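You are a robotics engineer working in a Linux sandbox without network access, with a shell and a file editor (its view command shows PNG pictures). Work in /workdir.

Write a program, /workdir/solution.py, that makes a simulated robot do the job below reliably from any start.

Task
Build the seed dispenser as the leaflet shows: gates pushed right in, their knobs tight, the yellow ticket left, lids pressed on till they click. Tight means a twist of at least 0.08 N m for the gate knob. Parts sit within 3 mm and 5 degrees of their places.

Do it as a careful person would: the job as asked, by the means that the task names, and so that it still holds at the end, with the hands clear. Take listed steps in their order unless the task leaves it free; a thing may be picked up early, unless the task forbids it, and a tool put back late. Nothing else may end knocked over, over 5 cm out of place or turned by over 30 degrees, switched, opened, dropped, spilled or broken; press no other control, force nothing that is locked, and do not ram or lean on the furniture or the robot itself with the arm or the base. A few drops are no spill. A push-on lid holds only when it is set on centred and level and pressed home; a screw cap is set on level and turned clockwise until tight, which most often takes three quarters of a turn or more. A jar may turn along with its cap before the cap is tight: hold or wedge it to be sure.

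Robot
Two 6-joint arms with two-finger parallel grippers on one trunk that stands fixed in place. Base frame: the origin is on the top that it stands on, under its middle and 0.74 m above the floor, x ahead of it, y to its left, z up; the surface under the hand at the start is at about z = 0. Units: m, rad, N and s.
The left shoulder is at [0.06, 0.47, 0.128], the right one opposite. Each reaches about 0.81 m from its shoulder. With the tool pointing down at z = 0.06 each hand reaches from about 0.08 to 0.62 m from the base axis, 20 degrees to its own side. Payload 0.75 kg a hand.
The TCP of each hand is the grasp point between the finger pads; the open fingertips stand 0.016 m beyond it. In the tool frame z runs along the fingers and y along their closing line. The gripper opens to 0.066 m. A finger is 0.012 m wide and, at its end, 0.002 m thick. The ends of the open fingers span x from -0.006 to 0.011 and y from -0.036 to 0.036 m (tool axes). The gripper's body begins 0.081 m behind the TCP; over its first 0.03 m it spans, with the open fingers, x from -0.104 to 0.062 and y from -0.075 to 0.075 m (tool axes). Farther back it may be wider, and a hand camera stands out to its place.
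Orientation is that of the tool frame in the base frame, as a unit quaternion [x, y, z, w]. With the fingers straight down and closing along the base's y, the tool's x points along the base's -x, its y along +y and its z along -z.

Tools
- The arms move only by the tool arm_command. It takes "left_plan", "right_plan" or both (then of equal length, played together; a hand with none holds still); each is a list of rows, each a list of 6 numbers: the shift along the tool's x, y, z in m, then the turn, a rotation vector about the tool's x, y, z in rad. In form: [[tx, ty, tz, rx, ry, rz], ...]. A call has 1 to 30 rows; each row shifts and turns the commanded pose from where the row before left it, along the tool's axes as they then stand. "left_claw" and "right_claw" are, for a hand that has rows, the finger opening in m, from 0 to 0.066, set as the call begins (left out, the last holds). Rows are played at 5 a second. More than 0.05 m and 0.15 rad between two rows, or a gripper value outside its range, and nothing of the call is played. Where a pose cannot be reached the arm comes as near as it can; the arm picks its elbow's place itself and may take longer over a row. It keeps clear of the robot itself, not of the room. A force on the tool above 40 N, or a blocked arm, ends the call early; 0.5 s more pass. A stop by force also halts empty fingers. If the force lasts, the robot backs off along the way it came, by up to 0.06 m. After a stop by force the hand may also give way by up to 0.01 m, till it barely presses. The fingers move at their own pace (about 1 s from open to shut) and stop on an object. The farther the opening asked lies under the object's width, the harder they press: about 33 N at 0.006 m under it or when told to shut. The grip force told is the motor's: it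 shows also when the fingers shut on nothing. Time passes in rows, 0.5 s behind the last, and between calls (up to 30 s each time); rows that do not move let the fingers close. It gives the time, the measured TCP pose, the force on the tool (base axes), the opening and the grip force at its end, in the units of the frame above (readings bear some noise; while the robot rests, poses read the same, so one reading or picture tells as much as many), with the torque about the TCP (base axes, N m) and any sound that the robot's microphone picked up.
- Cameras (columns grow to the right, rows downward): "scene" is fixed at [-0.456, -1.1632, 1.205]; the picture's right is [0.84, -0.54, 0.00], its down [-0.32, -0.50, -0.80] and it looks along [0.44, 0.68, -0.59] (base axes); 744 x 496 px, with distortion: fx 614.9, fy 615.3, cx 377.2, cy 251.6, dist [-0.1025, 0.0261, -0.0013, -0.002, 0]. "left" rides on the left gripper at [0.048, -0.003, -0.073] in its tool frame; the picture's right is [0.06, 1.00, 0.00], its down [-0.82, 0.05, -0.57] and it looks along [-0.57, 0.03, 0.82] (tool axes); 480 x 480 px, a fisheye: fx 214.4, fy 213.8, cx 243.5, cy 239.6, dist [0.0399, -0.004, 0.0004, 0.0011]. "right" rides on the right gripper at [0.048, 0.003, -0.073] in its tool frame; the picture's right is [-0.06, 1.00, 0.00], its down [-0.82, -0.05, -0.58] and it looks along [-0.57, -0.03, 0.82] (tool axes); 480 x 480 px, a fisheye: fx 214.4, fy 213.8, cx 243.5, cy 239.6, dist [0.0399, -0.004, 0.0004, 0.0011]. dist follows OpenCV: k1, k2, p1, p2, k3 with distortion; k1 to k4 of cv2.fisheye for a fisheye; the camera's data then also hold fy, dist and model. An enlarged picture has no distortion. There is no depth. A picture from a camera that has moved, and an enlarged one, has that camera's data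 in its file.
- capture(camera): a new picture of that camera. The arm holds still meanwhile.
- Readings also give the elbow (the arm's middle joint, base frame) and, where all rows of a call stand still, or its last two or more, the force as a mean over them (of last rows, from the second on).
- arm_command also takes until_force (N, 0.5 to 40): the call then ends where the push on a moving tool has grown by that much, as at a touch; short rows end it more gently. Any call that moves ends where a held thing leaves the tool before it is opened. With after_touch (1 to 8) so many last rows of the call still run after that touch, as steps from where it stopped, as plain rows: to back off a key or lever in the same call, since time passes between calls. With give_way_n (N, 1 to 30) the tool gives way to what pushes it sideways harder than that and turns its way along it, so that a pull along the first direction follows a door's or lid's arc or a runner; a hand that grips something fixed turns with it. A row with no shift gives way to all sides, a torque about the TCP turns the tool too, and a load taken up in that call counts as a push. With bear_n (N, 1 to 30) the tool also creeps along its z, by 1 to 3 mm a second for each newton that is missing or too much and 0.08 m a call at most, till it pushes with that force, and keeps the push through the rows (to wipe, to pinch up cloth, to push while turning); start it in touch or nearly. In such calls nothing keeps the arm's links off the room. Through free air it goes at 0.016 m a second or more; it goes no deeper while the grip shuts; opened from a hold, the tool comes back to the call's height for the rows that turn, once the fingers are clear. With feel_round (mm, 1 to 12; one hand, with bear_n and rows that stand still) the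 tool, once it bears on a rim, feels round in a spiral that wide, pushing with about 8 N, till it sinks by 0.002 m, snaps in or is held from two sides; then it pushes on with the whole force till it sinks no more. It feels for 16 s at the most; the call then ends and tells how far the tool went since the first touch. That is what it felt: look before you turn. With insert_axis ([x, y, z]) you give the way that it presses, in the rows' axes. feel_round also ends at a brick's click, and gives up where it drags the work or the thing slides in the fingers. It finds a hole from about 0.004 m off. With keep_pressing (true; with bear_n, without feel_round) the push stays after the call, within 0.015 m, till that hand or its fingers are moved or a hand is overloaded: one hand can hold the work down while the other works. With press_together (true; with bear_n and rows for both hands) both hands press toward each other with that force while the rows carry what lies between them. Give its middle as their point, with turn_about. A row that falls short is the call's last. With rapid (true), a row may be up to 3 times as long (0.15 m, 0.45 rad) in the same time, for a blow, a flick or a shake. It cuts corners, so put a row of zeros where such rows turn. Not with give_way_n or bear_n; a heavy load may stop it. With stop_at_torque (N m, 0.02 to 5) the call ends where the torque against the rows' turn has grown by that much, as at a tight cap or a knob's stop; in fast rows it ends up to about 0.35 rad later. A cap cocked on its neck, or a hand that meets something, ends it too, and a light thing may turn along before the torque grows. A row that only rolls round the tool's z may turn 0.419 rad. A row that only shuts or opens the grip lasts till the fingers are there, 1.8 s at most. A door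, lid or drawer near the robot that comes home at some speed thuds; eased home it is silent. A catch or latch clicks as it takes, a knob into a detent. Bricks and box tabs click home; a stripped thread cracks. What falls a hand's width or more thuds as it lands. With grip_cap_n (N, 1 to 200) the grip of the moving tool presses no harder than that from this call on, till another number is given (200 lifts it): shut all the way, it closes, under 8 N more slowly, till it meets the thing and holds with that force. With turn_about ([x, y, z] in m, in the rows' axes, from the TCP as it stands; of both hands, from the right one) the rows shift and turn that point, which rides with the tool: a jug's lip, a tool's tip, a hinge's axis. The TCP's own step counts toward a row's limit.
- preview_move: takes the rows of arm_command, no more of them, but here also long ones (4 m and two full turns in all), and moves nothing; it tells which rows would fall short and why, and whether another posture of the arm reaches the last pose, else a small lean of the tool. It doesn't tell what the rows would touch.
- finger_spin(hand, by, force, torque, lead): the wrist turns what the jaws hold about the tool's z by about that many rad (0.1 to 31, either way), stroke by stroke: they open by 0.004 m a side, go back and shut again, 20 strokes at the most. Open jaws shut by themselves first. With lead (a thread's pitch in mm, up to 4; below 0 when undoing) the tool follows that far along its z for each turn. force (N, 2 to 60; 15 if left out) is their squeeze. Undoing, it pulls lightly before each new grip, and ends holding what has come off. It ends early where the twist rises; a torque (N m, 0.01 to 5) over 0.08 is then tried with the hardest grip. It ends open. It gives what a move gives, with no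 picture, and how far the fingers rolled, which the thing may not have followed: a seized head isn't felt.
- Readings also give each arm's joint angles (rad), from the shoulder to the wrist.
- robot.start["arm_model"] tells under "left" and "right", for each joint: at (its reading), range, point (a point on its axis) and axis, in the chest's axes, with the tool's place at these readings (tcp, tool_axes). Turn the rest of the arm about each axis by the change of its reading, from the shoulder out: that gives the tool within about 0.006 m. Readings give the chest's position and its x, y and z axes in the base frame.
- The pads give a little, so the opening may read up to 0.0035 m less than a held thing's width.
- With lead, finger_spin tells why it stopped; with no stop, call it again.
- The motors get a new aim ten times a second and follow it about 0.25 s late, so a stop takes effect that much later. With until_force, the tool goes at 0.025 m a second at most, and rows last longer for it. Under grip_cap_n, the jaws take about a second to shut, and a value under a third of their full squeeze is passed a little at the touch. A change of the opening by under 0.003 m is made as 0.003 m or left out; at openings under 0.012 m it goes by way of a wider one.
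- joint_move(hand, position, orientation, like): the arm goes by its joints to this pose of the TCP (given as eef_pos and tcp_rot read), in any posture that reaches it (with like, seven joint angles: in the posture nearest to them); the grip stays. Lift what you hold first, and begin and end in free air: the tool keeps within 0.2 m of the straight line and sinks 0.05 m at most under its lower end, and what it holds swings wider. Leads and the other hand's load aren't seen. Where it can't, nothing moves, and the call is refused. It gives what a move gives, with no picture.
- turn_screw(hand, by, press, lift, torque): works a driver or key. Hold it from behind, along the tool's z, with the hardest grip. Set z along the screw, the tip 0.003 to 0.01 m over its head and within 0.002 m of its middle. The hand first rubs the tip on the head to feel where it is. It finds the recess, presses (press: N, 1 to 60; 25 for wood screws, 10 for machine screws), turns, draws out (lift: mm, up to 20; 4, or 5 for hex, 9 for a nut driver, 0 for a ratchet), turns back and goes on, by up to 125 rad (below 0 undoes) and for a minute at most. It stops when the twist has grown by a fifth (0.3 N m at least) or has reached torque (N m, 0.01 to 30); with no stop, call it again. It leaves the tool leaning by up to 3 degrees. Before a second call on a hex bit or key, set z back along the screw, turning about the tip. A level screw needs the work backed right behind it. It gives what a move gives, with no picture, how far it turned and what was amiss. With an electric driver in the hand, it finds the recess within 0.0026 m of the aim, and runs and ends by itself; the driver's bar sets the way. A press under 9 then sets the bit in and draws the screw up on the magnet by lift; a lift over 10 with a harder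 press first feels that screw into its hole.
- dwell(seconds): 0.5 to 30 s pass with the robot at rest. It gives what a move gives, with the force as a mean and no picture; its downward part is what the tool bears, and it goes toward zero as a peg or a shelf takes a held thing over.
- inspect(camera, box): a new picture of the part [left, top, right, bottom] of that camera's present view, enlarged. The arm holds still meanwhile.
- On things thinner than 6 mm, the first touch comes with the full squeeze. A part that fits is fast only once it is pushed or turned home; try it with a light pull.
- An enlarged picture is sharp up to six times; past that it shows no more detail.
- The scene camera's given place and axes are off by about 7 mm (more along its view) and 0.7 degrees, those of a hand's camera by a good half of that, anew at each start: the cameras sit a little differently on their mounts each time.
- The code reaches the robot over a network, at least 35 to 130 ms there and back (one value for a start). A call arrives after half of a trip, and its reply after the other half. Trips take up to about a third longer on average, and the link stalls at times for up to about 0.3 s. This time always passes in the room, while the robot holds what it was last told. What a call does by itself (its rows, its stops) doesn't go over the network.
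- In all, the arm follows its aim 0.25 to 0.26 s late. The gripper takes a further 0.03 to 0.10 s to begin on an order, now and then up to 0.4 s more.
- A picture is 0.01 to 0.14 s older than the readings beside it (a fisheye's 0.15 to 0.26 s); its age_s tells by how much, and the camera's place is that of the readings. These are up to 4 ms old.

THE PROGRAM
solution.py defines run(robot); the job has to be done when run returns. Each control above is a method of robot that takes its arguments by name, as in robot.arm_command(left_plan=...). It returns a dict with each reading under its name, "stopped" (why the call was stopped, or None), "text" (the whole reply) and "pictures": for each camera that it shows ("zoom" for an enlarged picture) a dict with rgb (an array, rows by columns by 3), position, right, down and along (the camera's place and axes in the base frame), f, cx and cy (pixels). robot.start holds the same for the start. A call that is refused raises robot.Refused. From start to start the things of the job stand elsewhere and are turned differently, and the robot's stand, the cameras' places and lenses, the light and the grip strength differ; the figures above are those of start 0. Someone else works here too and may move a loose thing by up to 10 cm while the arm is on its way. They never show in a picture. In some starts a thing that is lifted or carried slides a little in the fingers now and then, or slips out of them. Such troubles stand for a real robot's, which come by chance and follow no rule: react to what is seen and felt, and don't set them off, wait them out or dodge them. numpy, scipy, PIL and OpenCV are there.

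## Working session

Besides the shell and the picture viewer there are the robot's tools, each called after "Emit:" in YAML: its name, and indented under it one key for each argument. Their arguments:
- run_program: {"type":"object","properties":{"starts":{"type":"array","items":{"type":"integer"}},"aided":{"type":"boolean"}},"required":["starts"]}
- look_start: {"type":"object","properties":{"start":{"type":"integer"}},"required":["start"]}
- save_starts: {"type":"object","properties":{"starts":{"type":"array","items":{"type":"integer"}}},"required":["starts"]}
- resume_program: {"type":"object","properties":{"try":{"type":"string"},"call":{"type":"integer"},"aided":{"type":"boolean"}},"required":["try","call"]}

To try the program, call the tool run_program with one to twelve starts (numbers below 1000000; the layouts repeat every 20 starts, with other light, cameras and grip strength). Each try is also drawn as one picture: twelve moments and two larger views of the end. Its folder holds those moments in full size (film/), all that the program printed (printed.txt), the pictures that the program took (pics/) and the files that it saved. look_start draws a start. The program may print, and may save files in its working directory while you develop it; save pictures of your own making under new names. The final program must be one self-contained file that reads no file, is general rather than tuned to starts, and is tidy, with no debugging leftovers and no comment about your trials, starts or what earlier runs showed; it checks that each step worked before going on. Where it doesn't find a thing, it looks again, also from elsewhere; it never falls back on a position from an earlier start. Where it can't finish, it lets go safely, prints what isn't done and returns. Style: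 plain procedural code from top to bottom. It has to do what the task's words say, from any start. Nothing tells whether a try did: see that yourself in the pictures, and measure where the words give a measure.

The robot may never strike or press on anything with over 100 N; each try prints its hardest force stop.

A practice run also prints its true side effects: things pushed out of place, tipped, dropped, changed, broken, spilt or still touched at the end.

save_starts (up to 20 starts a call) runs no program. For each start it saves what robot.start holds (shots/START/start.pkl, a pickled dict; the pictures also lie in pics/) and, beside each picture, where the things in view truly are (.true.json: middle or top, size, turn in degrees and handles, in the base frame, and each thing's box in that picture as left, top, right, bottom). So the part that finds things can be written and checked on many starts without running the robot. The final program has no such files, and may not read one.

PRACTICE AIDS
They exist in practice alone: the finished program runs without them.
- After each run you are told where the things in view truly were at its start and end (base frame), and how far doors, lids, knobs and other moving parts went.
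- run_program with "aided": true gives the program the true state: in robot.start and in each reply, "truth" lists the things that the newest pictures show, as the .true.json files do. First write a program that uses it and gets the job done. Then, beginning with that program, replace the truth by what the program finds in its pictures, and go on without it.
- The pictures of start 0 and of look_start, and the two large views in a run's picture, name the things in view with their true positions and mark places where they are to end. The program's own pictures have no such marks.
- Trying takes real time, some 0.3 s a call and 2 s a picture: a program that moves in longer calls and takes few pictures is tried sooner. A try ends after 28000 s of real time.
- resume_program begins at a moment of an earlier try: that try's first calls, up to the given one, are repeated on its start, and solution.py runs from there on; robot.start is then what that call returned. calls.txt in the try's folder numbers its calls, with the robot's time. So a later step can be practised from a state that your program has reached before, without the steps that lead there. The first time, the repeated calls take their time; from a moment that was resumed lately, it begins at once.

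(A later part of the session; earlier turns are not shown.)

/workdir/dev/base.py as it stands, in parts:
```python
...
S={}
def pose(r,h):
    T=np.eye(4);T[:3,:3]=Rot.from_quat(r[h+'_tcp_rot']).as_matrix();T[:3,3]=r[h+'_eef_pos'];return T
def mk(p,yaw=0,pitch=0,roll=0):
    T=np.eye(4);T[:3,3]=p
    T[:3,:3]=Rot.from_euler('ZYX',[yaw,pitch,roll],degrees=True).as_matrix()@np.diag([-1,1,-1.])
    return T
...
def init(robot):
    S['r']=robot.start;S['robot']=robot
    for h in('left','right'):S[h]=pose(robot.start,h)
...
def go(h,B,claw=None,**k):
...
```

Emit:
run_program:
  starts: [1]

```text
start 1: the program ran to its end; ended at 11 s after 17 calls; force stops 0; side effects: none; picture: runs/004_start1/film.png
truly, at the start (base frame, m): dispenser foot middle [0.421, 0.105, 0.018], turned -88.0 degrees; bin bracket middle [0.247, 0.308, 0.024], turned -114.0 degrees; spill pan middle [0.415, 0.282, 0.009], turned 0.0 degrees; spill grid middle [0.6, 0.226, 0.007], turned -109.0 degrees; side panel middle [0.451, 0.434, 0.062], turned -67.0 degrees; spout housing middle [0.361, -0.05, 0.032], turned -80.0 degrees; slide gate middle [0.273, 0.138, 0.014], turned -105.0 degrees; seed hopper middle [0.489, -0.049, 0.058], turned -91.0 degrees; hopper pane middle [0.449, -0.253, 0.037], turned -86.0 degrees; chia price ticket middle [0.37, -0.258, 0.029], turned -86.0 degrees; side panel middle [0.469, 0.39, 0.062], turned -67.0 degrees; spout housing middle [0.367, -0.147, 0.032], turned -98.0 degrees; slide gate middle [0.268, 0.064, 0.014], turned -90.0 degrees; seed hopper middle [0.469, -0.141, 0.058], turned -96.0 degrees; hopper pane middle [0.489, -0.25, 0.037], turned -86.0 degrees; flax price ticket middle [0.41, -0.256, 0.029], turned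 -86.0 degrees
truly, at the end (base frame, m): dispenser foot middle [0.421, 0.105, 0.018], turned -88.0 degrees; bin bracket middle [0.247, 0.308, 0.024], turned -114.0 degrees; spill pan middle [0.415, 0.282, 0.009], turned 0.0 degrees; spill grid middle [0.6, 0.226, 0.007], turned -109.0 degrees; side panel middle [0.451, 0.434, 0.062], turned -67.0 degrees; spout housing middle [0.361, -0.05, 0.032], turned -80.0 degrees; slide gate middle [0.273, 0.138, 0.014], turned -105.0 degrees; seed hopper middle [0.489, -0.049, 0.058], turned -91.0 degrees; hopper pane middle [0.449, -0.253, 0.037], turned -86.0 degrees; chia price ticket middle [0.37, -0.258, 0.029], turned -86.0 degrees; side panel middle [0.469, 0.39, 0.062], turned -67.0 degrees; spout housing middle [0.367, -0.147, 0.032], turned -98.0 degrees; slide gate middle [0.268, 0.064, 0.014], turned -90.0 degrees; seed hopper middle [0.469, -0.141, 0.058], turned -96.0 degrees; hopper pane middle [0.489, -0.25, 0.037], turned -86.0 degrees; flax price ticket middle [0.41, -0.256, 0.029], turned -86.0 degrees
right go [ 0.34 -0.09  0.3 ] err [ 0.7 -1.3  2.3  0.  -0.1  0. ] F [-3.7, -6.8, -4.1] t 1.2 None []
clock: 1.2
left_eef_pos: [0.3699, 0.1922, 0.2133]
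left_tcp_rot: [0.003, 1.0, 0.005, -0.005]
left_force: [-1.8, 1.6, -1.1]
left_moment: [-0.07, -0.04, -0.02]
left_opening: 0.066
left_gripper_force: 0.0
left_joint angles: [0.731, 0.204, 0.0, 1.354, 0.0, 1.599, 0.726]
left_elbow: [0.1489, 0.39, 0.41]
right_eef_pos: [0.3407, -0.0913, 0.3023]
right_tcp_rot: [0.0, 1.0, 0.0, 0.001]
right_force: [-3.7, -6.8, -4.1]
right_moment: [0.11, -0.08, -0.01]
right_opening: 0.066
right_gripper_force: 0.0
right_joint angles: [0.934, 0.585, 0.0, 0.438, 0.0, 2.119, 0.932]
right_elbow: [0.188, -0.2969, 0.3449]
right joints allow a turn about the tool's z of: [2.094, -3.84]
chest position: [-0.0002, 0.0002, 0.1279]
chest axes: [[1.0, 0.0, 0.0], [0.0, 1.0, 0.0], [0.0, 0.0, 1.0]]
right go [ 0.34 -0.09  0.3 ] err [ 0.7 -1.2  2.8  0.1 -0.2  0. ] F [-3.7, -6.8, -4.5] t 1.9 None []
right go [ 0.34 -0.09  0.3 ] err [ 0.6 -1.2  2.9  0.1 -0.2  0. ] F [-4.4, -6.6, -4.5] t 2.7 None []
right go [ 0.34 -0.09  0.3 ] err [ 0.6 -1.1  2.9  0.1 -0.2  0. ] F [-4.8, -6.3, -4.5] t 3.4 None []
right go [ 0.25 -0.45  0.3 ] err [ 1.4  0.1 -1.3  0.6 -0.3  0. ] F [1.7, 0.1, 1.8] t 6.0 None []
left go [0.37 0.19 0.3 ] err [-0.7  1.3 -0.3  0.1 -0.1  0.1] F [-4.1, 4.3, -4.0] t 7.2 None []
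left go [0.25 0.45 0.3 ] err [ 1.6 -0.5 -0.8 -0.5 -0.3  0. ] F [2.9, 1.2, 2.5] t 9.3 None []
left go [0.25 0.45 0.3 ] err [ 1.2 -0.2 -1.2 -0.6 -0.2  0. ] F [2.6, -1.9, 2.0] t 10.1 None []
left go [0.25 0.45 0.3 ] err [ 0.8 -0.2 -1.2 -0.6 -0.2  0. ] F [2.8, -0.7, 2.8] t 10.8 None []
taken
5.95 times; it has an f, cx and cy of its own
5.77 times; it has an f, cx and cy of its own
5.65 times; it has an f, cx and cy of its own
6.03 times; it has an f, cx and cy of its own
5.88 times; it has an f, cx and cy of its own
6.06 times; it has an f, cx and cy of its own
5.83 times; it has an f, cx and cy of its own
```

```bash
cd /workdir; ls runs/004_start1/pics; cat > dev/mont.py <<'E'
import sys
from PIL import Image, ImageDraw
def mont(files,out,cols=2,scale=1.0,rot=False):
    ims=[Image.open(f).convert('RGB') for f in files]
    if rot: ims=[i.rotate(180) for i in ims]
    ims=[i.resize((int(i.width*scale),int(i.height*scale)),Image.LANCZOS) for i in ims]
    w=max(i.width for i in ims);h=max(i.height for i in ims)
    M=Image.new('RGB',(w*cols,h*((len(ims)+cols-1)//cols)))
    for k,i in enumerate(ims):
        ImageDraw.Draw(i).text((3,3),files[k].split('/')[-1],fill=(255,0,255))
        M.paste(i,(w*(k%cols),h*(k//cols)))
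    M.save(out)
if __name__=='__main__':
    mont(sys.argv[4:],sys.argv[1],int(sys.argv[2]),abs(float(sys.argv[3])),float(sys.argv[3])<0)
E
cd runs/004_start1/pics; python3 ../../../dev/mont.py /tmp/a.png 2 1 $(ls *zoom.png | head -4);  python3 ../../../dev/mont.py /tmp/b.png 2 1 $(ls *zoom.png | tail -3)
```

```text
000_left.json
000_left.png
000_right.json
000_right.png
000_scene.json
000_scene.png
011_scene.json
011_scene.png
012_zoom.json
012_zoom.png
013_zoom.json
013_zoom.png
014_zoom.json
014_zoom.png
015_zoom.json
015_zoom.png
016_zoom.json
016_zoom.png
017_zoom.json
017_zoom.png
018_zoom.json
018_zoom.png
```

View /tmp/a.png

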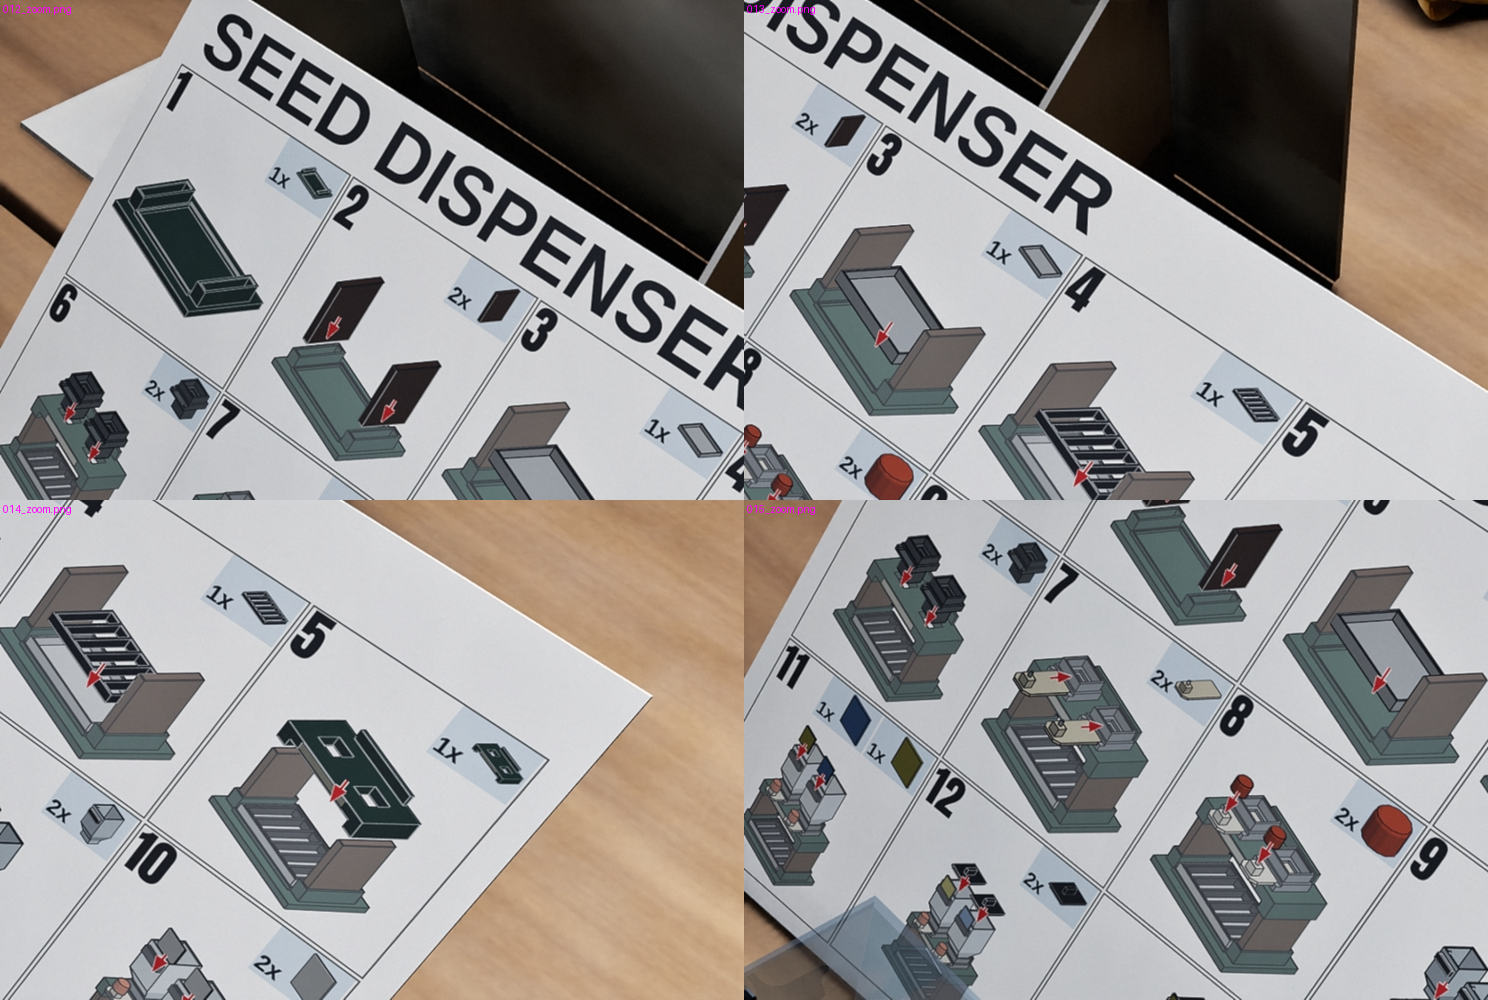

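View /tmp/b.png

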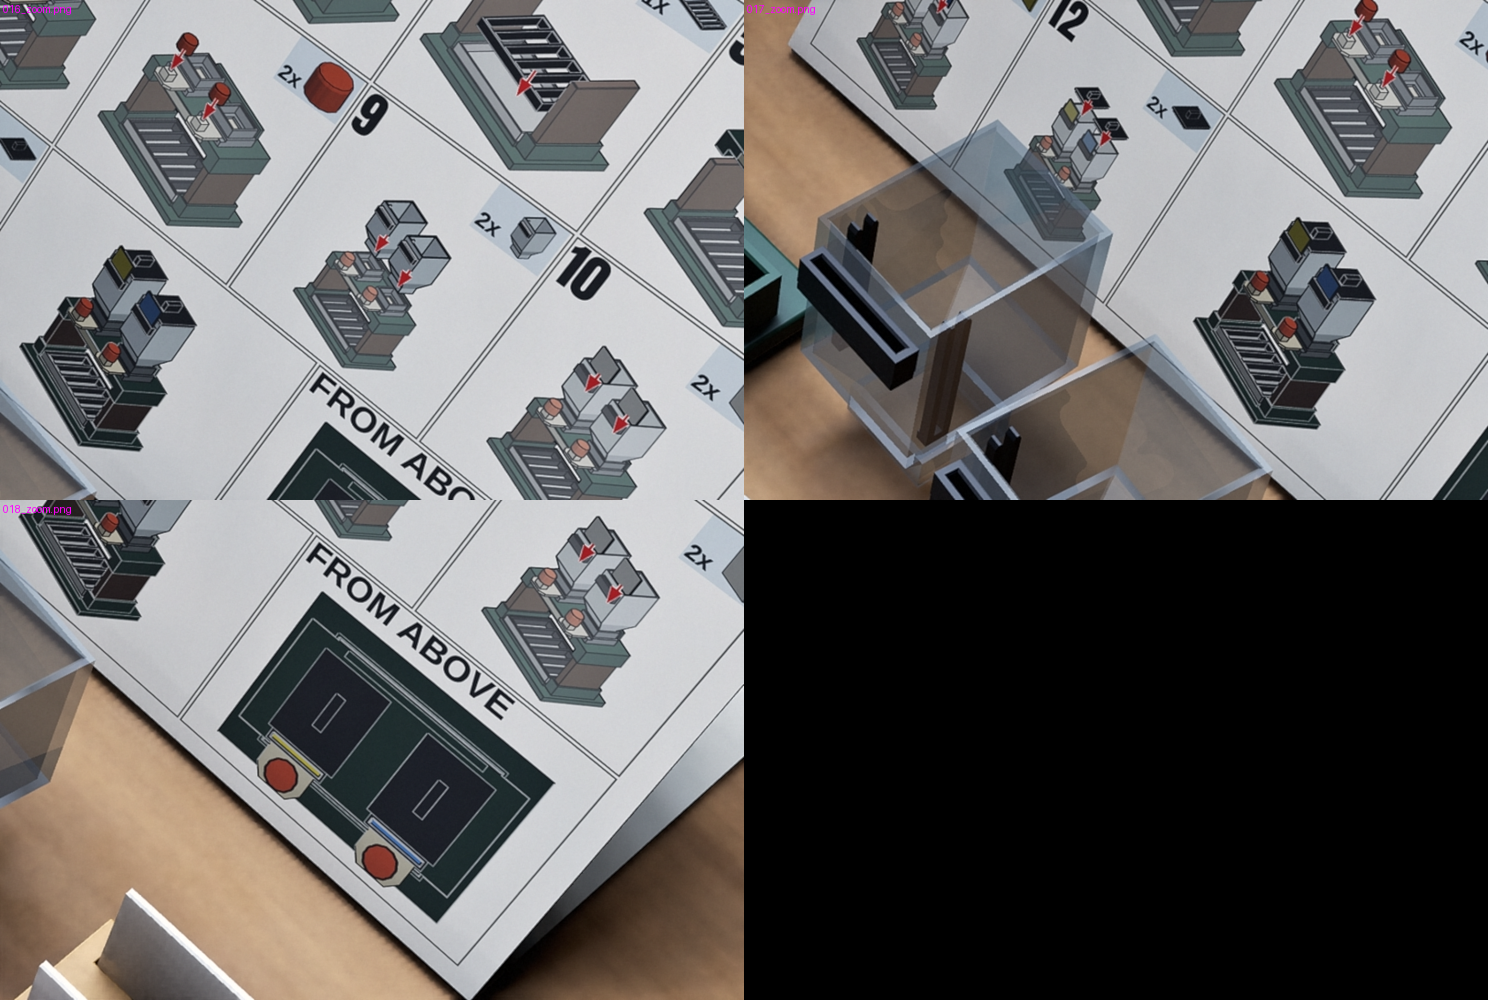

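```bash
cd /workdir; for i in 2 3 4 5 6; do cat runs/003_start1/pics/00${i}_zoom.json | cut -d']' -f5; echo; done; python3 - <<'E'
import json,pickle,glob,numpy as np
from collections import defaultdict
A=defaultdict(list)
for s in range(20):
    seen={}
    for c in ['scene','left','right']:
        for t in json.load(open(f'shots/{s}/pics/000_{c}.true.json'))['things']:
            seen[(t['name'],tuple(t['centre']))]=t
    for k,t in seen.items(): A[t['name']].append(t['centre'][:2]+[t['yaw']]+t['size'])
    d=pickle.load(open(f'shots/{s}/start.pkl','rb'))
    f=[t for t in seen.values() if t['name']=='dispenser foot']
    print(s,[(t['centre'],t['yaw']) for t in f],d['pictures']['scene']['position'],d['pictures']['scene']['f'],d['left_eef_pos'],d['right_eef_pos'],d['arm_model']['left']['point'][1],d['chest position'])
for k,v in A.items():
    v=np.array(v);print(k,len(v),v.min(0),v.max(0))
E
python3 dev/mont.py /tmp/a.png 3 0.7 shots/{2,3,4,5,6,7,8,9,10,11,12,13}/pics/000_scene.png
```

```text
, "f": 154.0, "cx": 149.6, "cy": 149.6, "age_s": 0.185}

, "f": 483.4, "cx": 249.4, "cy": 253.1, "age_s": 0.202}

, "f": 169.6, "cx": 363.4, "cy": 363.4, "age_s": 0.185}

, "f": 452.1, "cx": 394.2, "cy": 391.8, "age_s": 0.171}

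, "f": 439.8, "cx": 456.5, "cy": 724.3, "age_s": 0.188}

0 [([0.37, 0.15, 0.018], -90.0)] [-0.456  -1.1632  1.205 ] 614.9 [0.2721, 0.2263, 0.3097] [0.3953, -0.4706, 0.2035] [0.06, 0.47, 0.0] [0.0002, 0.0, 0.128]
1 [([0.421, 0.105, 0.018], -88.0)] [ 0.0485 -0.4168  0.8305] 463.5 [0.3699, 0.1922, 0.2133] [0.3399, -0.0928, 0.2127] [0.06, 0.47, 0.0] [-0.0002, 0.0002, 0.1279]
2 [([0.42, 0.1, 0.018], -90.0)] [-0.2503  0.7318  1.0651] 614.9 [0.323, 0.1409, 0.2134] [0.3423, -0.0835, 0.212] [0.06, 0.47, 0.0] [-0.0, -0.0002, 0.1281]
3 [([0.423, 0.11, 0.018], -85.0)] [-0.1983 -0.6448  1.0072] 614.9 [0.2997, 0.1873, 0.2495] [0.3505, -0.0455, 0.2119] [0.06, 0.47, 0.0] [-0.0001, 0.0, 0.1279]
4 [([0.421, 0.096, 0.018], -86.0)] [-0.3784 -0.7874  1.3574] 614.9 [0.3059, 0.1776, 0.2833] [0.3325, -0.1187, 0.2578] [0.06, 0.47, 0.0] [-0.0001, -0.0001, 0.1281]
5 [([0.421, 0.096, 0.018], -93.0)] [ 0.1714 -0.4595  0.8439] 451.1 [0.3748, 0.1823, 0.2126] [0.3436, -0.0819, 0.2124] [0.06, 0.47, 0.0] [0.0, 0.0001, 0.1279]
6 [([0.408, 0.106, 0.018], -90.0)] [0.1045 0.1635 1.0827] 529.3 [0.3661, 0.2005, 0.2134] [0.3953, -0.4711, 0.209] [0.06, 0.47, 0.0] [0.0, 0.0001, 0.1279]
7 [([0.416, 0.114, 0.018], -93.0)] [-0.1081 -0.8     0.8555] 500.7 [0.34, 0.2438, 0.2557] [0.3534, -0.6825, 0.2078] [0.06, 0.47, 0.0] [0.0002, -0.0001, 0.1281]
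8 [([0.422, 0.113, 0.018], -89.0)] [-0.0356 -0.3217  0.8714] 540.9 [0.2921, 0.1992, 0.286] [0.3399, -0.0941, 0.2122] [0.06, 0.47, 0.0] [-0.0002, 0.0, 0.1281]
9 [([0.413, 0.157, 0.018], -92.0)] [ 0.1179 -0.3642  0.8661] 439.2 [0.4061, 0.3777, 0.2669] [0.2887, -0.0094, 0.2118] [0.06, 0.47, 0.0] [0.0001, 0.0, 0.128]
10 [([0.368, 0.16, 0.018], -87.0)] [-0.1466 -0.4699  0.9338] 570.1 [0.3398, 0.2436, 0.2654] [0.3962, -0.4705, 0.2609] [0.06, 0.47, 0.0] [-0.0, -0.0002, 0.1281]
11 [([0.368, 0.146, 0.018], -94.0)] [-0.2423  1.1312  1.3493] 614.9 [0.3214, 0.3191, 0.2714] [0.2855, -0.045, 0.2618] [0.06, 0.47, 0.0] [0.0002, -0.0001, 0.128]
12 [([0.409, 0.139, 0.018], -94.0)] [-0.5798 -0.8714  1.0542] 614.9 [0.2739, 0.2244, 0.3075] [0.2881, -0.011, 0.2115] [0.06, 0.47, 0.0] [0.0001, 0.0001, 0.128]
13 [([0.431, 0.146, 0.018], -89.0)] [-0.3106 -0.718   0.8215] 614.9 [0.3093, 0.2818, 0.3072] [0.2811, -0.0641, 0.2123] [0.06, 0.47, 0.0] [-0.0001, -0.0, 0.128]
14 [([0.374, 0.146, 0.018], -87.0)] [-0.0599 -0.1629  1.3088] 614.9 [0.2992, 0.1879, 0.2926] [0.3514, -0.0357, 0.2119] [0.06, 0.47, 0.0] [-0.0003, -0.0, 0.1281]
15 [([0.415, 0.091, 0.018], -90.0)] [-0.4841  0.9288  1.3338] 614.9 [0.3019, 0.1837, 0.2636] [0.3235, -0.1416, 0.2546] [0.06, 0.47, 0.0] [-0.0001, 0.0, 0.1282]
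16 [([0.431, 0.101, 0.018], -91.0)] [0.1203 0.8501 0.5953] 601.9 [0.3173, 0.155, 0.2581] [0.3414, -0.0874, 0.2126] [0.06, 0.47, 0.0] [-0.0001, -0.0002, 0.1279]
17 [([0.428, 0.145, 0.018], -88.0)] [ 0.1049 -0.4491  0.8257] 448.4 [0.2674, 0.2324, 0.3268] [0.3452, -0.0698, 0.2121] [0.06, 0.47, 0.0] [0.0, 0.0002, 0.1278]
18 [([0.427, 0.148, 0.018], -89.0)] [-0.3996 -0.975   1.1416] 614.9 [0.308, 0.1723, 0.2338] [0.3419, -0.0852, 0.212] [0.06, 0.47, 0.0] [0.0, -0.0001, 0.1278]
19 [([0.417, 0.105, 0.018], -85.0)] [ 0.04   -0.3542  0.9077] 513.5 [0.3033, 0.1817, 0.2652] [0.3432, -0.084, 0.2473] [0.06, 0.47, 0.0] [0.0, -0.0001, 0.1281]
dispenser foot 20 [ 3.68e-01  9.10e-02 -9.40e+01  2.00e-01  1.40e-01  3.60e-02] [ 4.31e-01  1.60e-01 -8.50e+01  2.00e-01  1.40e-01  3.60e-02]
bin bracket 20 [ 8.40e-02  2.24e-01 -1.23e+02  1.88e-01  9.80e-02  4.80e-02] [ 2.59e-01  4.01e-01 -5.70e+01  1.88e-01  9.80e-02  4.80e-02]
spill pan 20 [  0.33    0.277 -12.      0.14    0.1     0.018] [4.26e-01 3.62e-01 2.80e+01 1.40e-01 1.00e-01 1.80e-02]
spill grid 20 [ 5.02e-01  2.26e-01 -1.17e+02  1.33e-01  9.30e-02  1.30e-02] [ 6.51e-01  3.56e-01 -6.60e+01  1.33e-01  9.30e-02  1.30e-02]
side panel 40 [ 3.51e-01  3.70e-01 -1.21e+02  1.20e-02  9.00e-02  1.12e-01] [ 5.81e-01  5.28e-01 -5.30e+01  1.20e-02  9.00e-02  1.12e-01]
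spout housing 40 [ 3.01e-01 -1.79e-01 -1.13e+02  5.60e-02  6.60e-02  6.40e-02] [ 4.0e-01  2.0e-03 -7.3e+01  5.6e-02  6.6e-02  6.4e-02]
slide gate 40 [ 1.90e-01  5.60e-02 -1.16e+02  4.00e-02  9.80e-02  2.70e-02] [ 2.83e-01  2.22e-01 -6.00e+01  4.00e-02  9.80e-02  2.70e-02]
seed hopper 40 [ 4.04e-01 -1.66e-01 -1.08e+02  5.80e-02  8.50e-02  1.15e-01] [ 5.21e-01  1.00e-02 -7.20e+01  5.80e-02  8.50e-02  1.15e-01]
hopper pane 39 [ 3.69e-01 -3.06e-01 -1.13e+02  5.10e-02  3.00e-03  6.20e-02] [ 5.54e-01 -1.85e-01 -6.50e+01  5.10e-02  3.00e-03  6.20e-02]
chia price ticket 20 [ 2.91e-01 -2.99e-01 -1.13e+02  4.30e-02  3.00e-03  4.50e-02] [ 4.36e-01 -1.83e-01 -6.50e+01  4.30e-02  3.00e-03  4.50e-02]
flax price ticket 20 [ 3.31e-01 -2.88e-01 -1.13e+02  4.30e-02  3.00e-03  4.50e-02] [ 4.76e-01 -1.89e-01 -6.50e+01  4.30e-02  3.00e-03  4.50e-02]
gate knob 1 [ 2.28e-01 -2.32e-01 -1.13e+02  2.60e-02  2.60e-02  2.00e-02] [ 2.28e-01 -2.32e-01 -1.13e+02  2.60e-02  2.60e-02  2.00e-02]
```

View /tmp/a.png

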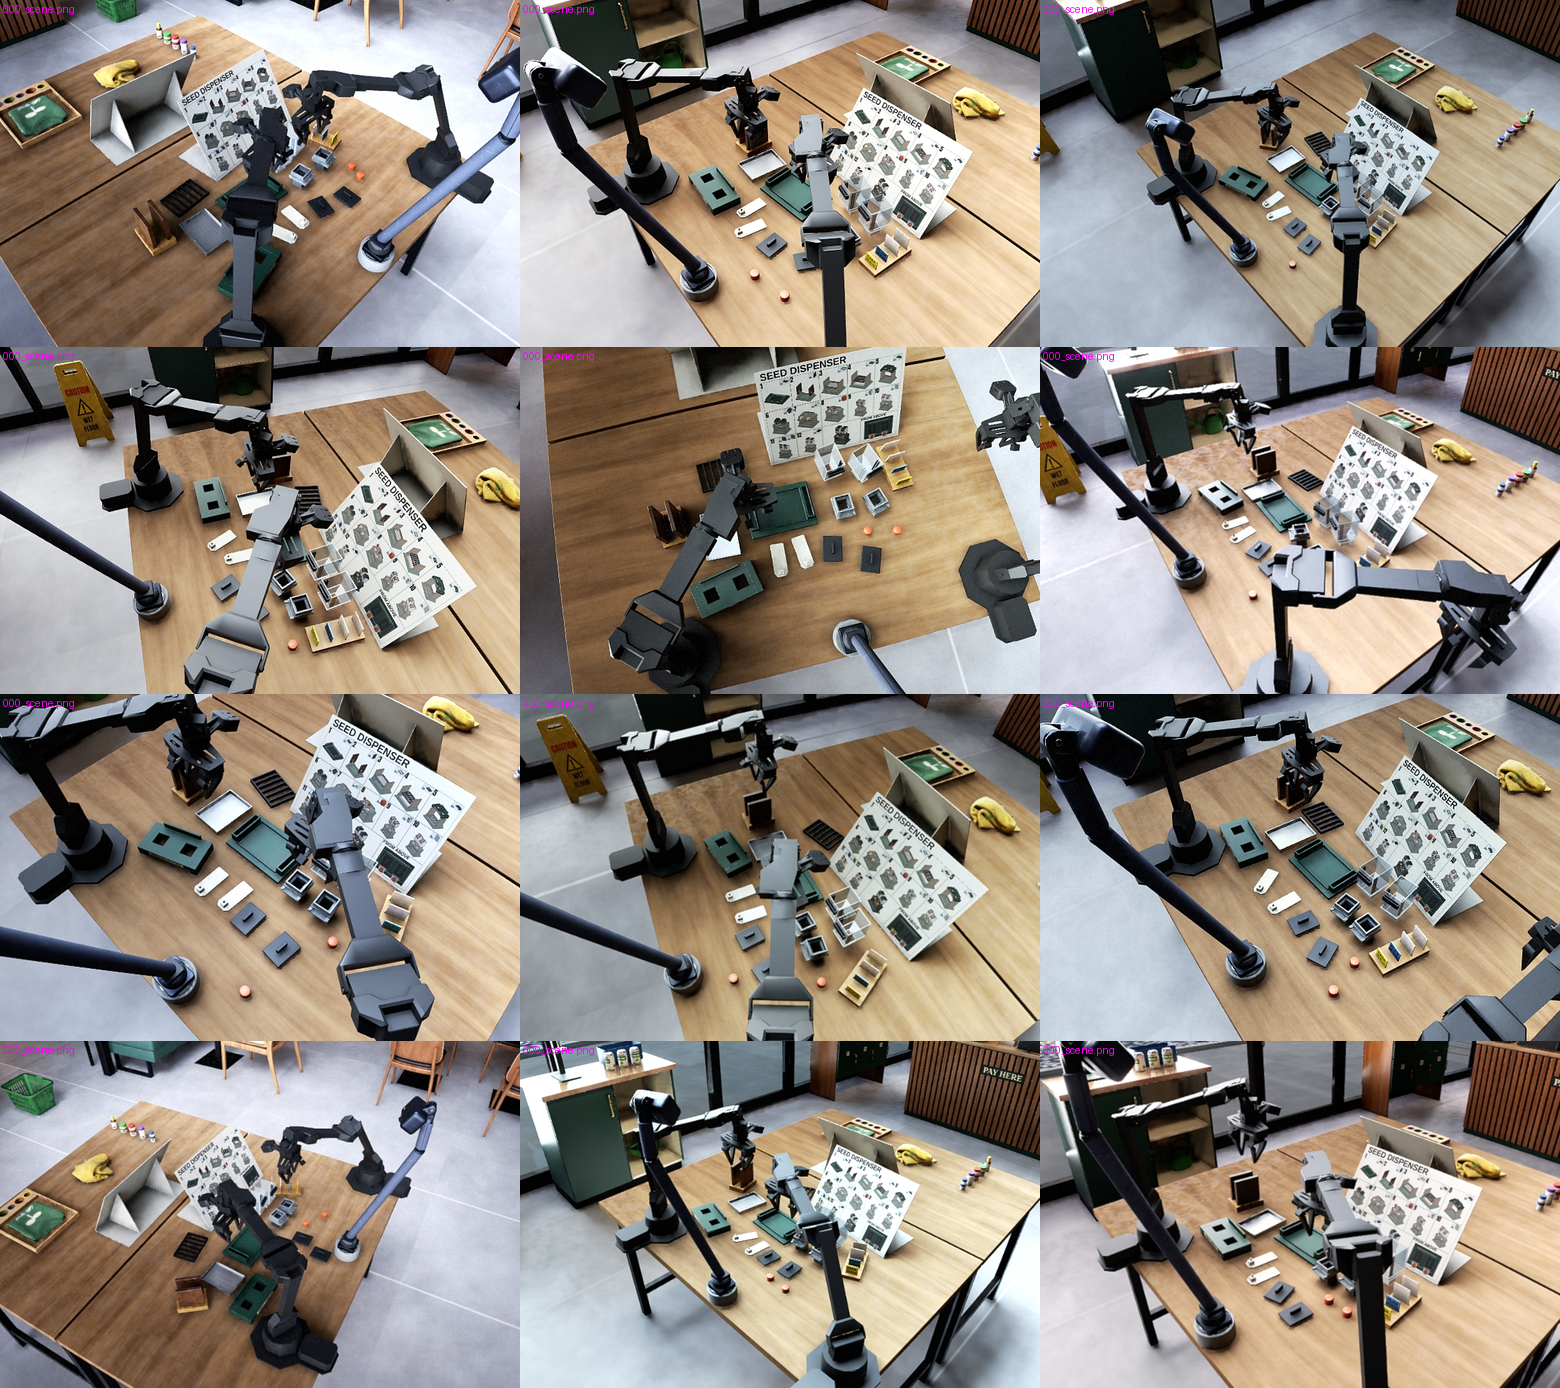

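```bash
cd /workdir; cat >> dev/base.py <<'E'
import cv2
SH={'left':np.array([0.06,0.47,0.128]),'right':np.array([0.06,-0.47,0.128])}
def reach(h,T):
    w=T[:3,3]-0.2*T[:3,2]-SH[h]; return np.linalg.norm(w)
def camT(h):
    p=S['robot'].start['pictures'][h];C=np.eye(4);C[:3,:3]=np.c_[p['right'],p['down'],p['along']];C[:3,3]=p['position']
    return np.linalg.inv(pose(S['robot'].start,h))@C
def fish(p,xy):
    xy=np.asarray(xy,float);r=np.linalg.norm(xy,axis=-1,keepdims=True)+1e-9;t=np.arctan(r);k=p['dist']
    td=t*(1+k[0]*t**2+k[1]*t**4+k[2]*t**6+k[3]*t**8)
    return xy/r*td*[p['f'],p['fy']]+[p['cx'],p['cy']]
def zoom(h,P,rad):
    p=S['robot'].start['pictures'][h]
    if h=='scene':
        v=np.array([p['right'],p['down'],p['along']])@(np.array(P)-p['position']);n=v[:2]/v[2];n=n*(1+p['dist'][0]*(n@n));c=n*p['f']+[p['cx'],p['cy']]
        w=max(rad/v[2]*p['f'],41)
        box=[c[0]-w*1.5,c[1]-w,c[0]+w*1.5,c[1]+w];box=np.clip(box,0,[744,496,744,496])
    else:
        C=pose(S['r'],h)@camT(h);v=C[:3,:3].T@(np.array(P)-C[:3,3]);c=fish(p,v[:2]/v[2]);w=rad/np.linalg.norm(v)*p['f']
        box=np.clip([c[0]-w,c[1]-w,c[0]+w,c[1]+w],0,480)
    return S['robot'].inspect(camera=h,box=[int(b) for b in box])
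def look(h,P,dist,yaw,pitch,roll,off=0.03):
    T=mk([0,0,0],yaw,pitch,roll);T[:3,3]=np.array(P)-T[:3,:3]@np.array([off,0,dist-0.073]);return T
E
cat dev/base.py > solution.py; cat >> solution.py <<'E'
def run(robot):
    init(robot)
    go('right',mk([0.34,-0.09,0.26]));go('right',mk([0.25,-0.45,0.26]))
    go('left',mk([0.37,0.19,0.26]));go('left',mk([0.2,0.6,0.26]))
    L=[('foot',[.421,.105,.018],.13,'left',0),('bracket',[.247,.308,.024],.125,'left',-24),('pan',[.415,.282,.01],.11,'left',0),('grid',[.6,.226,.01],.11,'left',-19),
       ('panel',[.46,.412,.06],.09,'left',23),('gate',[.27,.10,.01],.085,'left',0),
       ('spout',[.361,-.05,.032],.06,'right',10),('hopper',[.469,-.141,.058],.08,'right',0),('rack',[.43,-.254,.03],.10,'right',0),('lid',[.24,-.09,.01],.07,'right',0),('knob',[.25,-.18,.01],.05,'right',0)]
    for n,P,rad,h,yaw in L: zoom('scene',P,rad*.9)
    for n,P,rad,h,yaw in L:
        if n=='spout': go('left',mk([0.25,0.45,0.26]))
        for pitch,roll in[(0,0),(-40,0),(0,35),(0,-35),(25,0)]:
            d=0.26 if rad>0.09 else 0.23
            T=look(h,P,d,yaw,pitch,roll)
            if reach(h,T)>0.595 or T[2,3]<0.13: print('skip',n,pitch,roll,reach(h,T),T[2,3]);continue
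            if n in('hopper','rack') and pitch>0: continue
            go(h,T);zoom(h,P,rad);print('PIC',n,pitch,roll,S['r'][h+'_joint angles'])
E
```

```text
(no output)
```

Emit:
run_program:
  starts: [1]

```text
start 1: the program ran to its end; ended at 78 s after 84 calls; force stops 0; side effects: none; picture: runs/005_start1/film.png
truly, at the start (base frame, m): dispenser foot middle [0.421, 0.105, 0.018], turned -88.0 degrees; bin bracket middle [0.247, 0.308, 0.024], turned -114.0 degrees; spill pan middle [0.415, 0.282, 0.009], turned 0.0 degrees; spill grid middle [0.6, 0.226, 0.007], turned -109.0 degrees; side panel middle [0.451, 0.434, 0.062], turned -67.0 degrees; spout housing middle [0.361, -0.05, 0.032], turned -80.0 degrees; slide gate middle [0.273, 0.138, 0.014], turned -105.0 degrees; seed hopper middle [0.489, -0.049, 0.058], turned -91.0 degrees; hopper pane middle [0.449, -0.253, 0.037], turned -86.0 degrees; chia price ticket middle [0.37, -0.258, 0.029], turned -86.0 degrees; side panel middle [0.469, 0.39, 0.062], turned -67.0 degrees; spout housing middle [0.367, -0.147, 0.032], turned -98.0 degrees; slide gate middle [0.268, 0.064, 0.014], turned -90.0 degrees; seed hopper middle [0.469, -0.141, 0.058], turned -96.0 degrees; hopper pane middle [0.489, -0.25, 0.037], turned -86.0 degrees; flax price ticket middle [0.41, -0.256, 0.029], turned -86.0 degrees
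truly, at the end (base frame, m): dispenser foot middle [0.421, 0.105, 0.018], turned -88.0 degrees; bin bracket middle [0.247, 0.308, 0.024], turned -114.0 degrees; spill pan middle [0.415, 0.282, 0.009], turned 0.0 degrees; spill grid middle [0.6, 0.226, 0.007], turned -109.0 degrees; side panel middle [0.451, 0.434, 0.062], turned -67.0 degrees; spout housing middle [0.361, -0.05, 0.032], turned -80.0 degrees; slide gate middle [0.273, 0.138, 0.014], turned -105.0 degrees; seed hopper middle [0.489, -0.049, 0.058], turned -91.0 degrees; hopper pane middle [0.449, -0.253, 0.037], turned -86.0 degrees; chia price ticket middle [0.37, -0.258, 0.029], turned -86.0 degrees; side panel middle [0.469, 0.39, 0.062], turned -67.0 degrees; spout housing middle [0.367, -0.147, 0.032], turned -98.0 degrees; slide gate middle [0.268, 0.064, 0.014], turned -90.0 degrees; seed hopper middle [0.469, -0.141, 0.058], turned -96.0 degrees; hopper pane middle [0.489, -0.25, 0.037], turned -86.0 degrees; flax price ticket middle [0.41, -0.256, 0.029], turned -86.0 degrees
pper -40 0 [1.016, 0.112, 0.0, 1.679, -0.67, 1.038, 1.279]
right go [ 0.499  -0.2311  0.1866] err [-1.1 -3.  -0.4  0.  -0.  -0.4] F [-4.8, -1.6, -1.7] t 55.7 None []
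PIC hopper 0 35 [0.271, 0.34, 0.0, 1.368, 0.611, 1.3, 0.148]
skip hopper 0 -35 0.7260208861898637 0.18660687095337175
skip hopper 25 0 0.714776221694726 0.1876117747125331
right go [ 0.46  -0.254  0.217] err [ 0.   0.2 -6.5  0.5  0.8  0.2] F [-1.6, -1.1, -2.1] t 57.3 None []
PIC rack 0 0 [0.49, 0.344, 0.0, 1.161, 0.014, 1.646, 0.487]
right go [ 0.3328 -0.254   0.1925] err [ 0.9 -0.2 -0.6  0.2  0.4 -0.4] F [2.6, 3.6, 0.9] t 59.0 None []
PIC rack -40 0 [0.976, -0.279, 0.0, 2.145, -0.695, 0.974, 1.297]
right go [ 0.46   -0.3613  0.1832] err [-3.1 -0.6 -1.5  0.2  0.2 -0.4] F [-4.9, 0.3, -0.8] t 61.0 None []
PIC rack 0 35 [-0.017, 0.155, 0.0, 1.651, 0.625, 1.388, -0.145]
skip rack 0 -35 0.6322874995375953 0.18318143228204148
skip rack 25 0 0.6470843745495996 0.18680100832363258
right go [ 0.27  -0.09   0.167] err [-2.5 -2.   0.3  0.5 -0.3  0.3] F [-2.3, -4.9, -1.6] t 63.4 None []
PIC lid 0 0 [1.07, 0.25, 0.0, 1.445, -0.003, 1.44, 1.065]
right go [ 0.1621 -0.09    0.1496] err [-1.9  1.5  3.7  0.7  0.   0. ] F [-1.1, 0.8, 1.6] t 65.0 None []
PIC lid -40 0 [1.644, 0.141, 0.0, 1.805, -0.723, 1.321, 1.878]
right go [ 0.27   -0.1801  0.1386] err [ 1.3 -0.6  4.7  0.  -1.5  0.1] F [-1.1, 0.0, 1.5] t 67.0 None []
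PIC lid 0 35 [0.7, -0.197, 0.0, 2.206, 0.635, 0.803, 0.316]
skip lid 0 -35 0.6453530511861936 0.13860687095337176
right go [ 0.3335 -0.09    0.1396] err [ 0.3 -0.8  1.6  0.2 -0.  -0. ] F [-4.6, -5.8, -2.4] t 68.9 None []
PIC lid 25 0 [0.813, 0.613, 0.0, 1.014, 0.325, 1.808, 0.841]
right go [ 0.28  -0.18   0.167] err [ 1.3  1.6 -2.1 -0.2  0.3  0.3] F [2.6, 4.1, 0.1] t 70.3 None []
PIC knob 0 0 [0.92, 0.047, 0.0, 1.726, 0.005, 1.377, 0.913]
right go [ 0.1721 -0.18    0.1496] err [-0.5  1.2  3.1  1.   0.1  0.1] F [0.2, 0.2, 1.5] t 71.9 None []
PIC knob -40 0 [1.628, -0.14, 0.0, 2.15, -0.738, 1.26, 1.916]
right go [ 0.28   -0.2701  0.1386] err [-3.  -1.5 -0.6 -0.1 -0.4  0.2] F [-3.5, -1.1, -1.0] t 73.9 None []
PIC knob 0 35 [0.372, -0.321, 0.0, 2.339, 0.686, 0.995, 0.016]
right go [ 0.28   -0.0899  0.1386] err [-1.5 -0.7 -0.   0.2 -0.   0.3] F [-3.0, -7.6, -1.6] t 76.3 None []
PIC knob 0 -35 [1.155, 0.705, 0.0, 0.916, -0.267, 2.07, 1.086]
right go [ 0.3435 -0.18    0.1396] err [ 2.3  0.2 -5.1 -0.8  0.1  0.1] F [6.0, 4.8, 0.5] t 78.2 None []
PIC knob 25 0 [0.668, 0.428, 0.0, 1.347, 0.258, 1.723, 0.661]
```

```bash
cd /workdir; grep -E "PIC|skip" runs/005_start1/printed.txt | cut -c1-22 | tr '\n' ';'; cd runs/005_start1/pics; ls *zoom.png | tr '\n' ' '; python3 ../../../dev/mont.py /tmp/a.png 2 1 $(ls *zoom.png | head -6);  python3 ../../../dev/mont.py /tmp/b.png 2 1 $(ls *zoom.png | head -11 | tail -5)
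```

```text
skip foot 0 0 0.602357;PIC foot -40 0 [1.216,;skip foot 0 35 0.73503;PIC foot 0 -35 [0.349,;skip foot 25 0 0.69975;PIC bracket 0 0 [0.684;PIC bracket -40 0 [1.8;PIC bracket 0 35 [1.26;PIC bracket 0 -35 [-0.;PIC bracket 25 0 [0.58;PIC pan 0 0 [0.456, 0.;PIC pan -40 0 [0.97, -;skip pan 0 35 0.596581;PIC pan 0 -35 [-0.089,;skip pan 25 0 0.617742;skip grid 0 0 0.678084;PIC grid -40 0 [0.483,;skip grid 0 35 0.70759;skip grid 0 -35 0.6722;skip grid 25 0 0.81303;PIC panel 0 0 [0.103, ;PIC panel -40 0 [0.581;skip panel 0 35 0.6026;PIC panel 0 -35 [-0.39;skip panel 25 0 0.6140;PIC gate 0 0 [1.0, 0.2;PIC gate -40 0 [1.566,;skip gate 0 35 0.64682;PIC gate 0 -35 [0.609,;PIC gate 25 0 [0.763, ;skip spout 0 0 0.59848;PIC spout -40 0 [1.321;PIC spout 0 35 [0.546,;skip spout 0 -35 0.720;skip spout 25 0 0.6902;skip hopper 0 0 0.6191;PIC hopper -40 0 [1.01;PIC hopper 0 35 [0.271;skip hopper 0 -35 0.72;skip hopper 25 0 0.714;PIC rack 0 0 [0.49, 0.;PIC rack -40 0 [0.976,;PIC rack 0 35 [-0.017,;skip rack 0 -35 0.6322;skip rack 25 0 0.64708;PIC lid 0 0 [1.07, 0.2;PIC lid -40 0 [1.644, ;PIC lid 0 35 [0.7, -0.;skip lid 0 -35 0.64535;PIC lid 25 0 [0.813, 0;PIC knob 0 0 [0.92, 0.;PIC knob -40 0 [1.628,;PIC knob 0 35 [0.372, ;PIC knob 0 -35 [1.155,;PIC knob 25 0 [0.668, ;006_zoom.png 007_zoom.png 008_zoom.png 009_zoom.png 010_zoom.png 011_zoom.png 012_zoom.png 013_zoom.png 014_zoom.png 015_zoom.png 016_zoom.png 018_zoom.png 021_zoom.png 023_zoom.png 025_zoom.png 028_zoom.png 030_zoom.png 032_zoom.png 035_zoom.png 037_zoom.png 039_zoom.png 042_zoom.png 044_zoom.png 046_zoom.png 049_zoom.png 051_zoom.png 053_zoom.png 056_zoom.png 058_zoom.png 062_zoom.png 064_zoom.png 066_zoom.png 069_zoom.png 071_zoom.png 073_zoom.png 076_zoom.png 078_zoom.png 080_zoom.png 083_zoom.png 085_zoom.png 087_zoom.png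 089_zoom.png 092_zoom.png 094_zoom.png 096_zoom.png 
```

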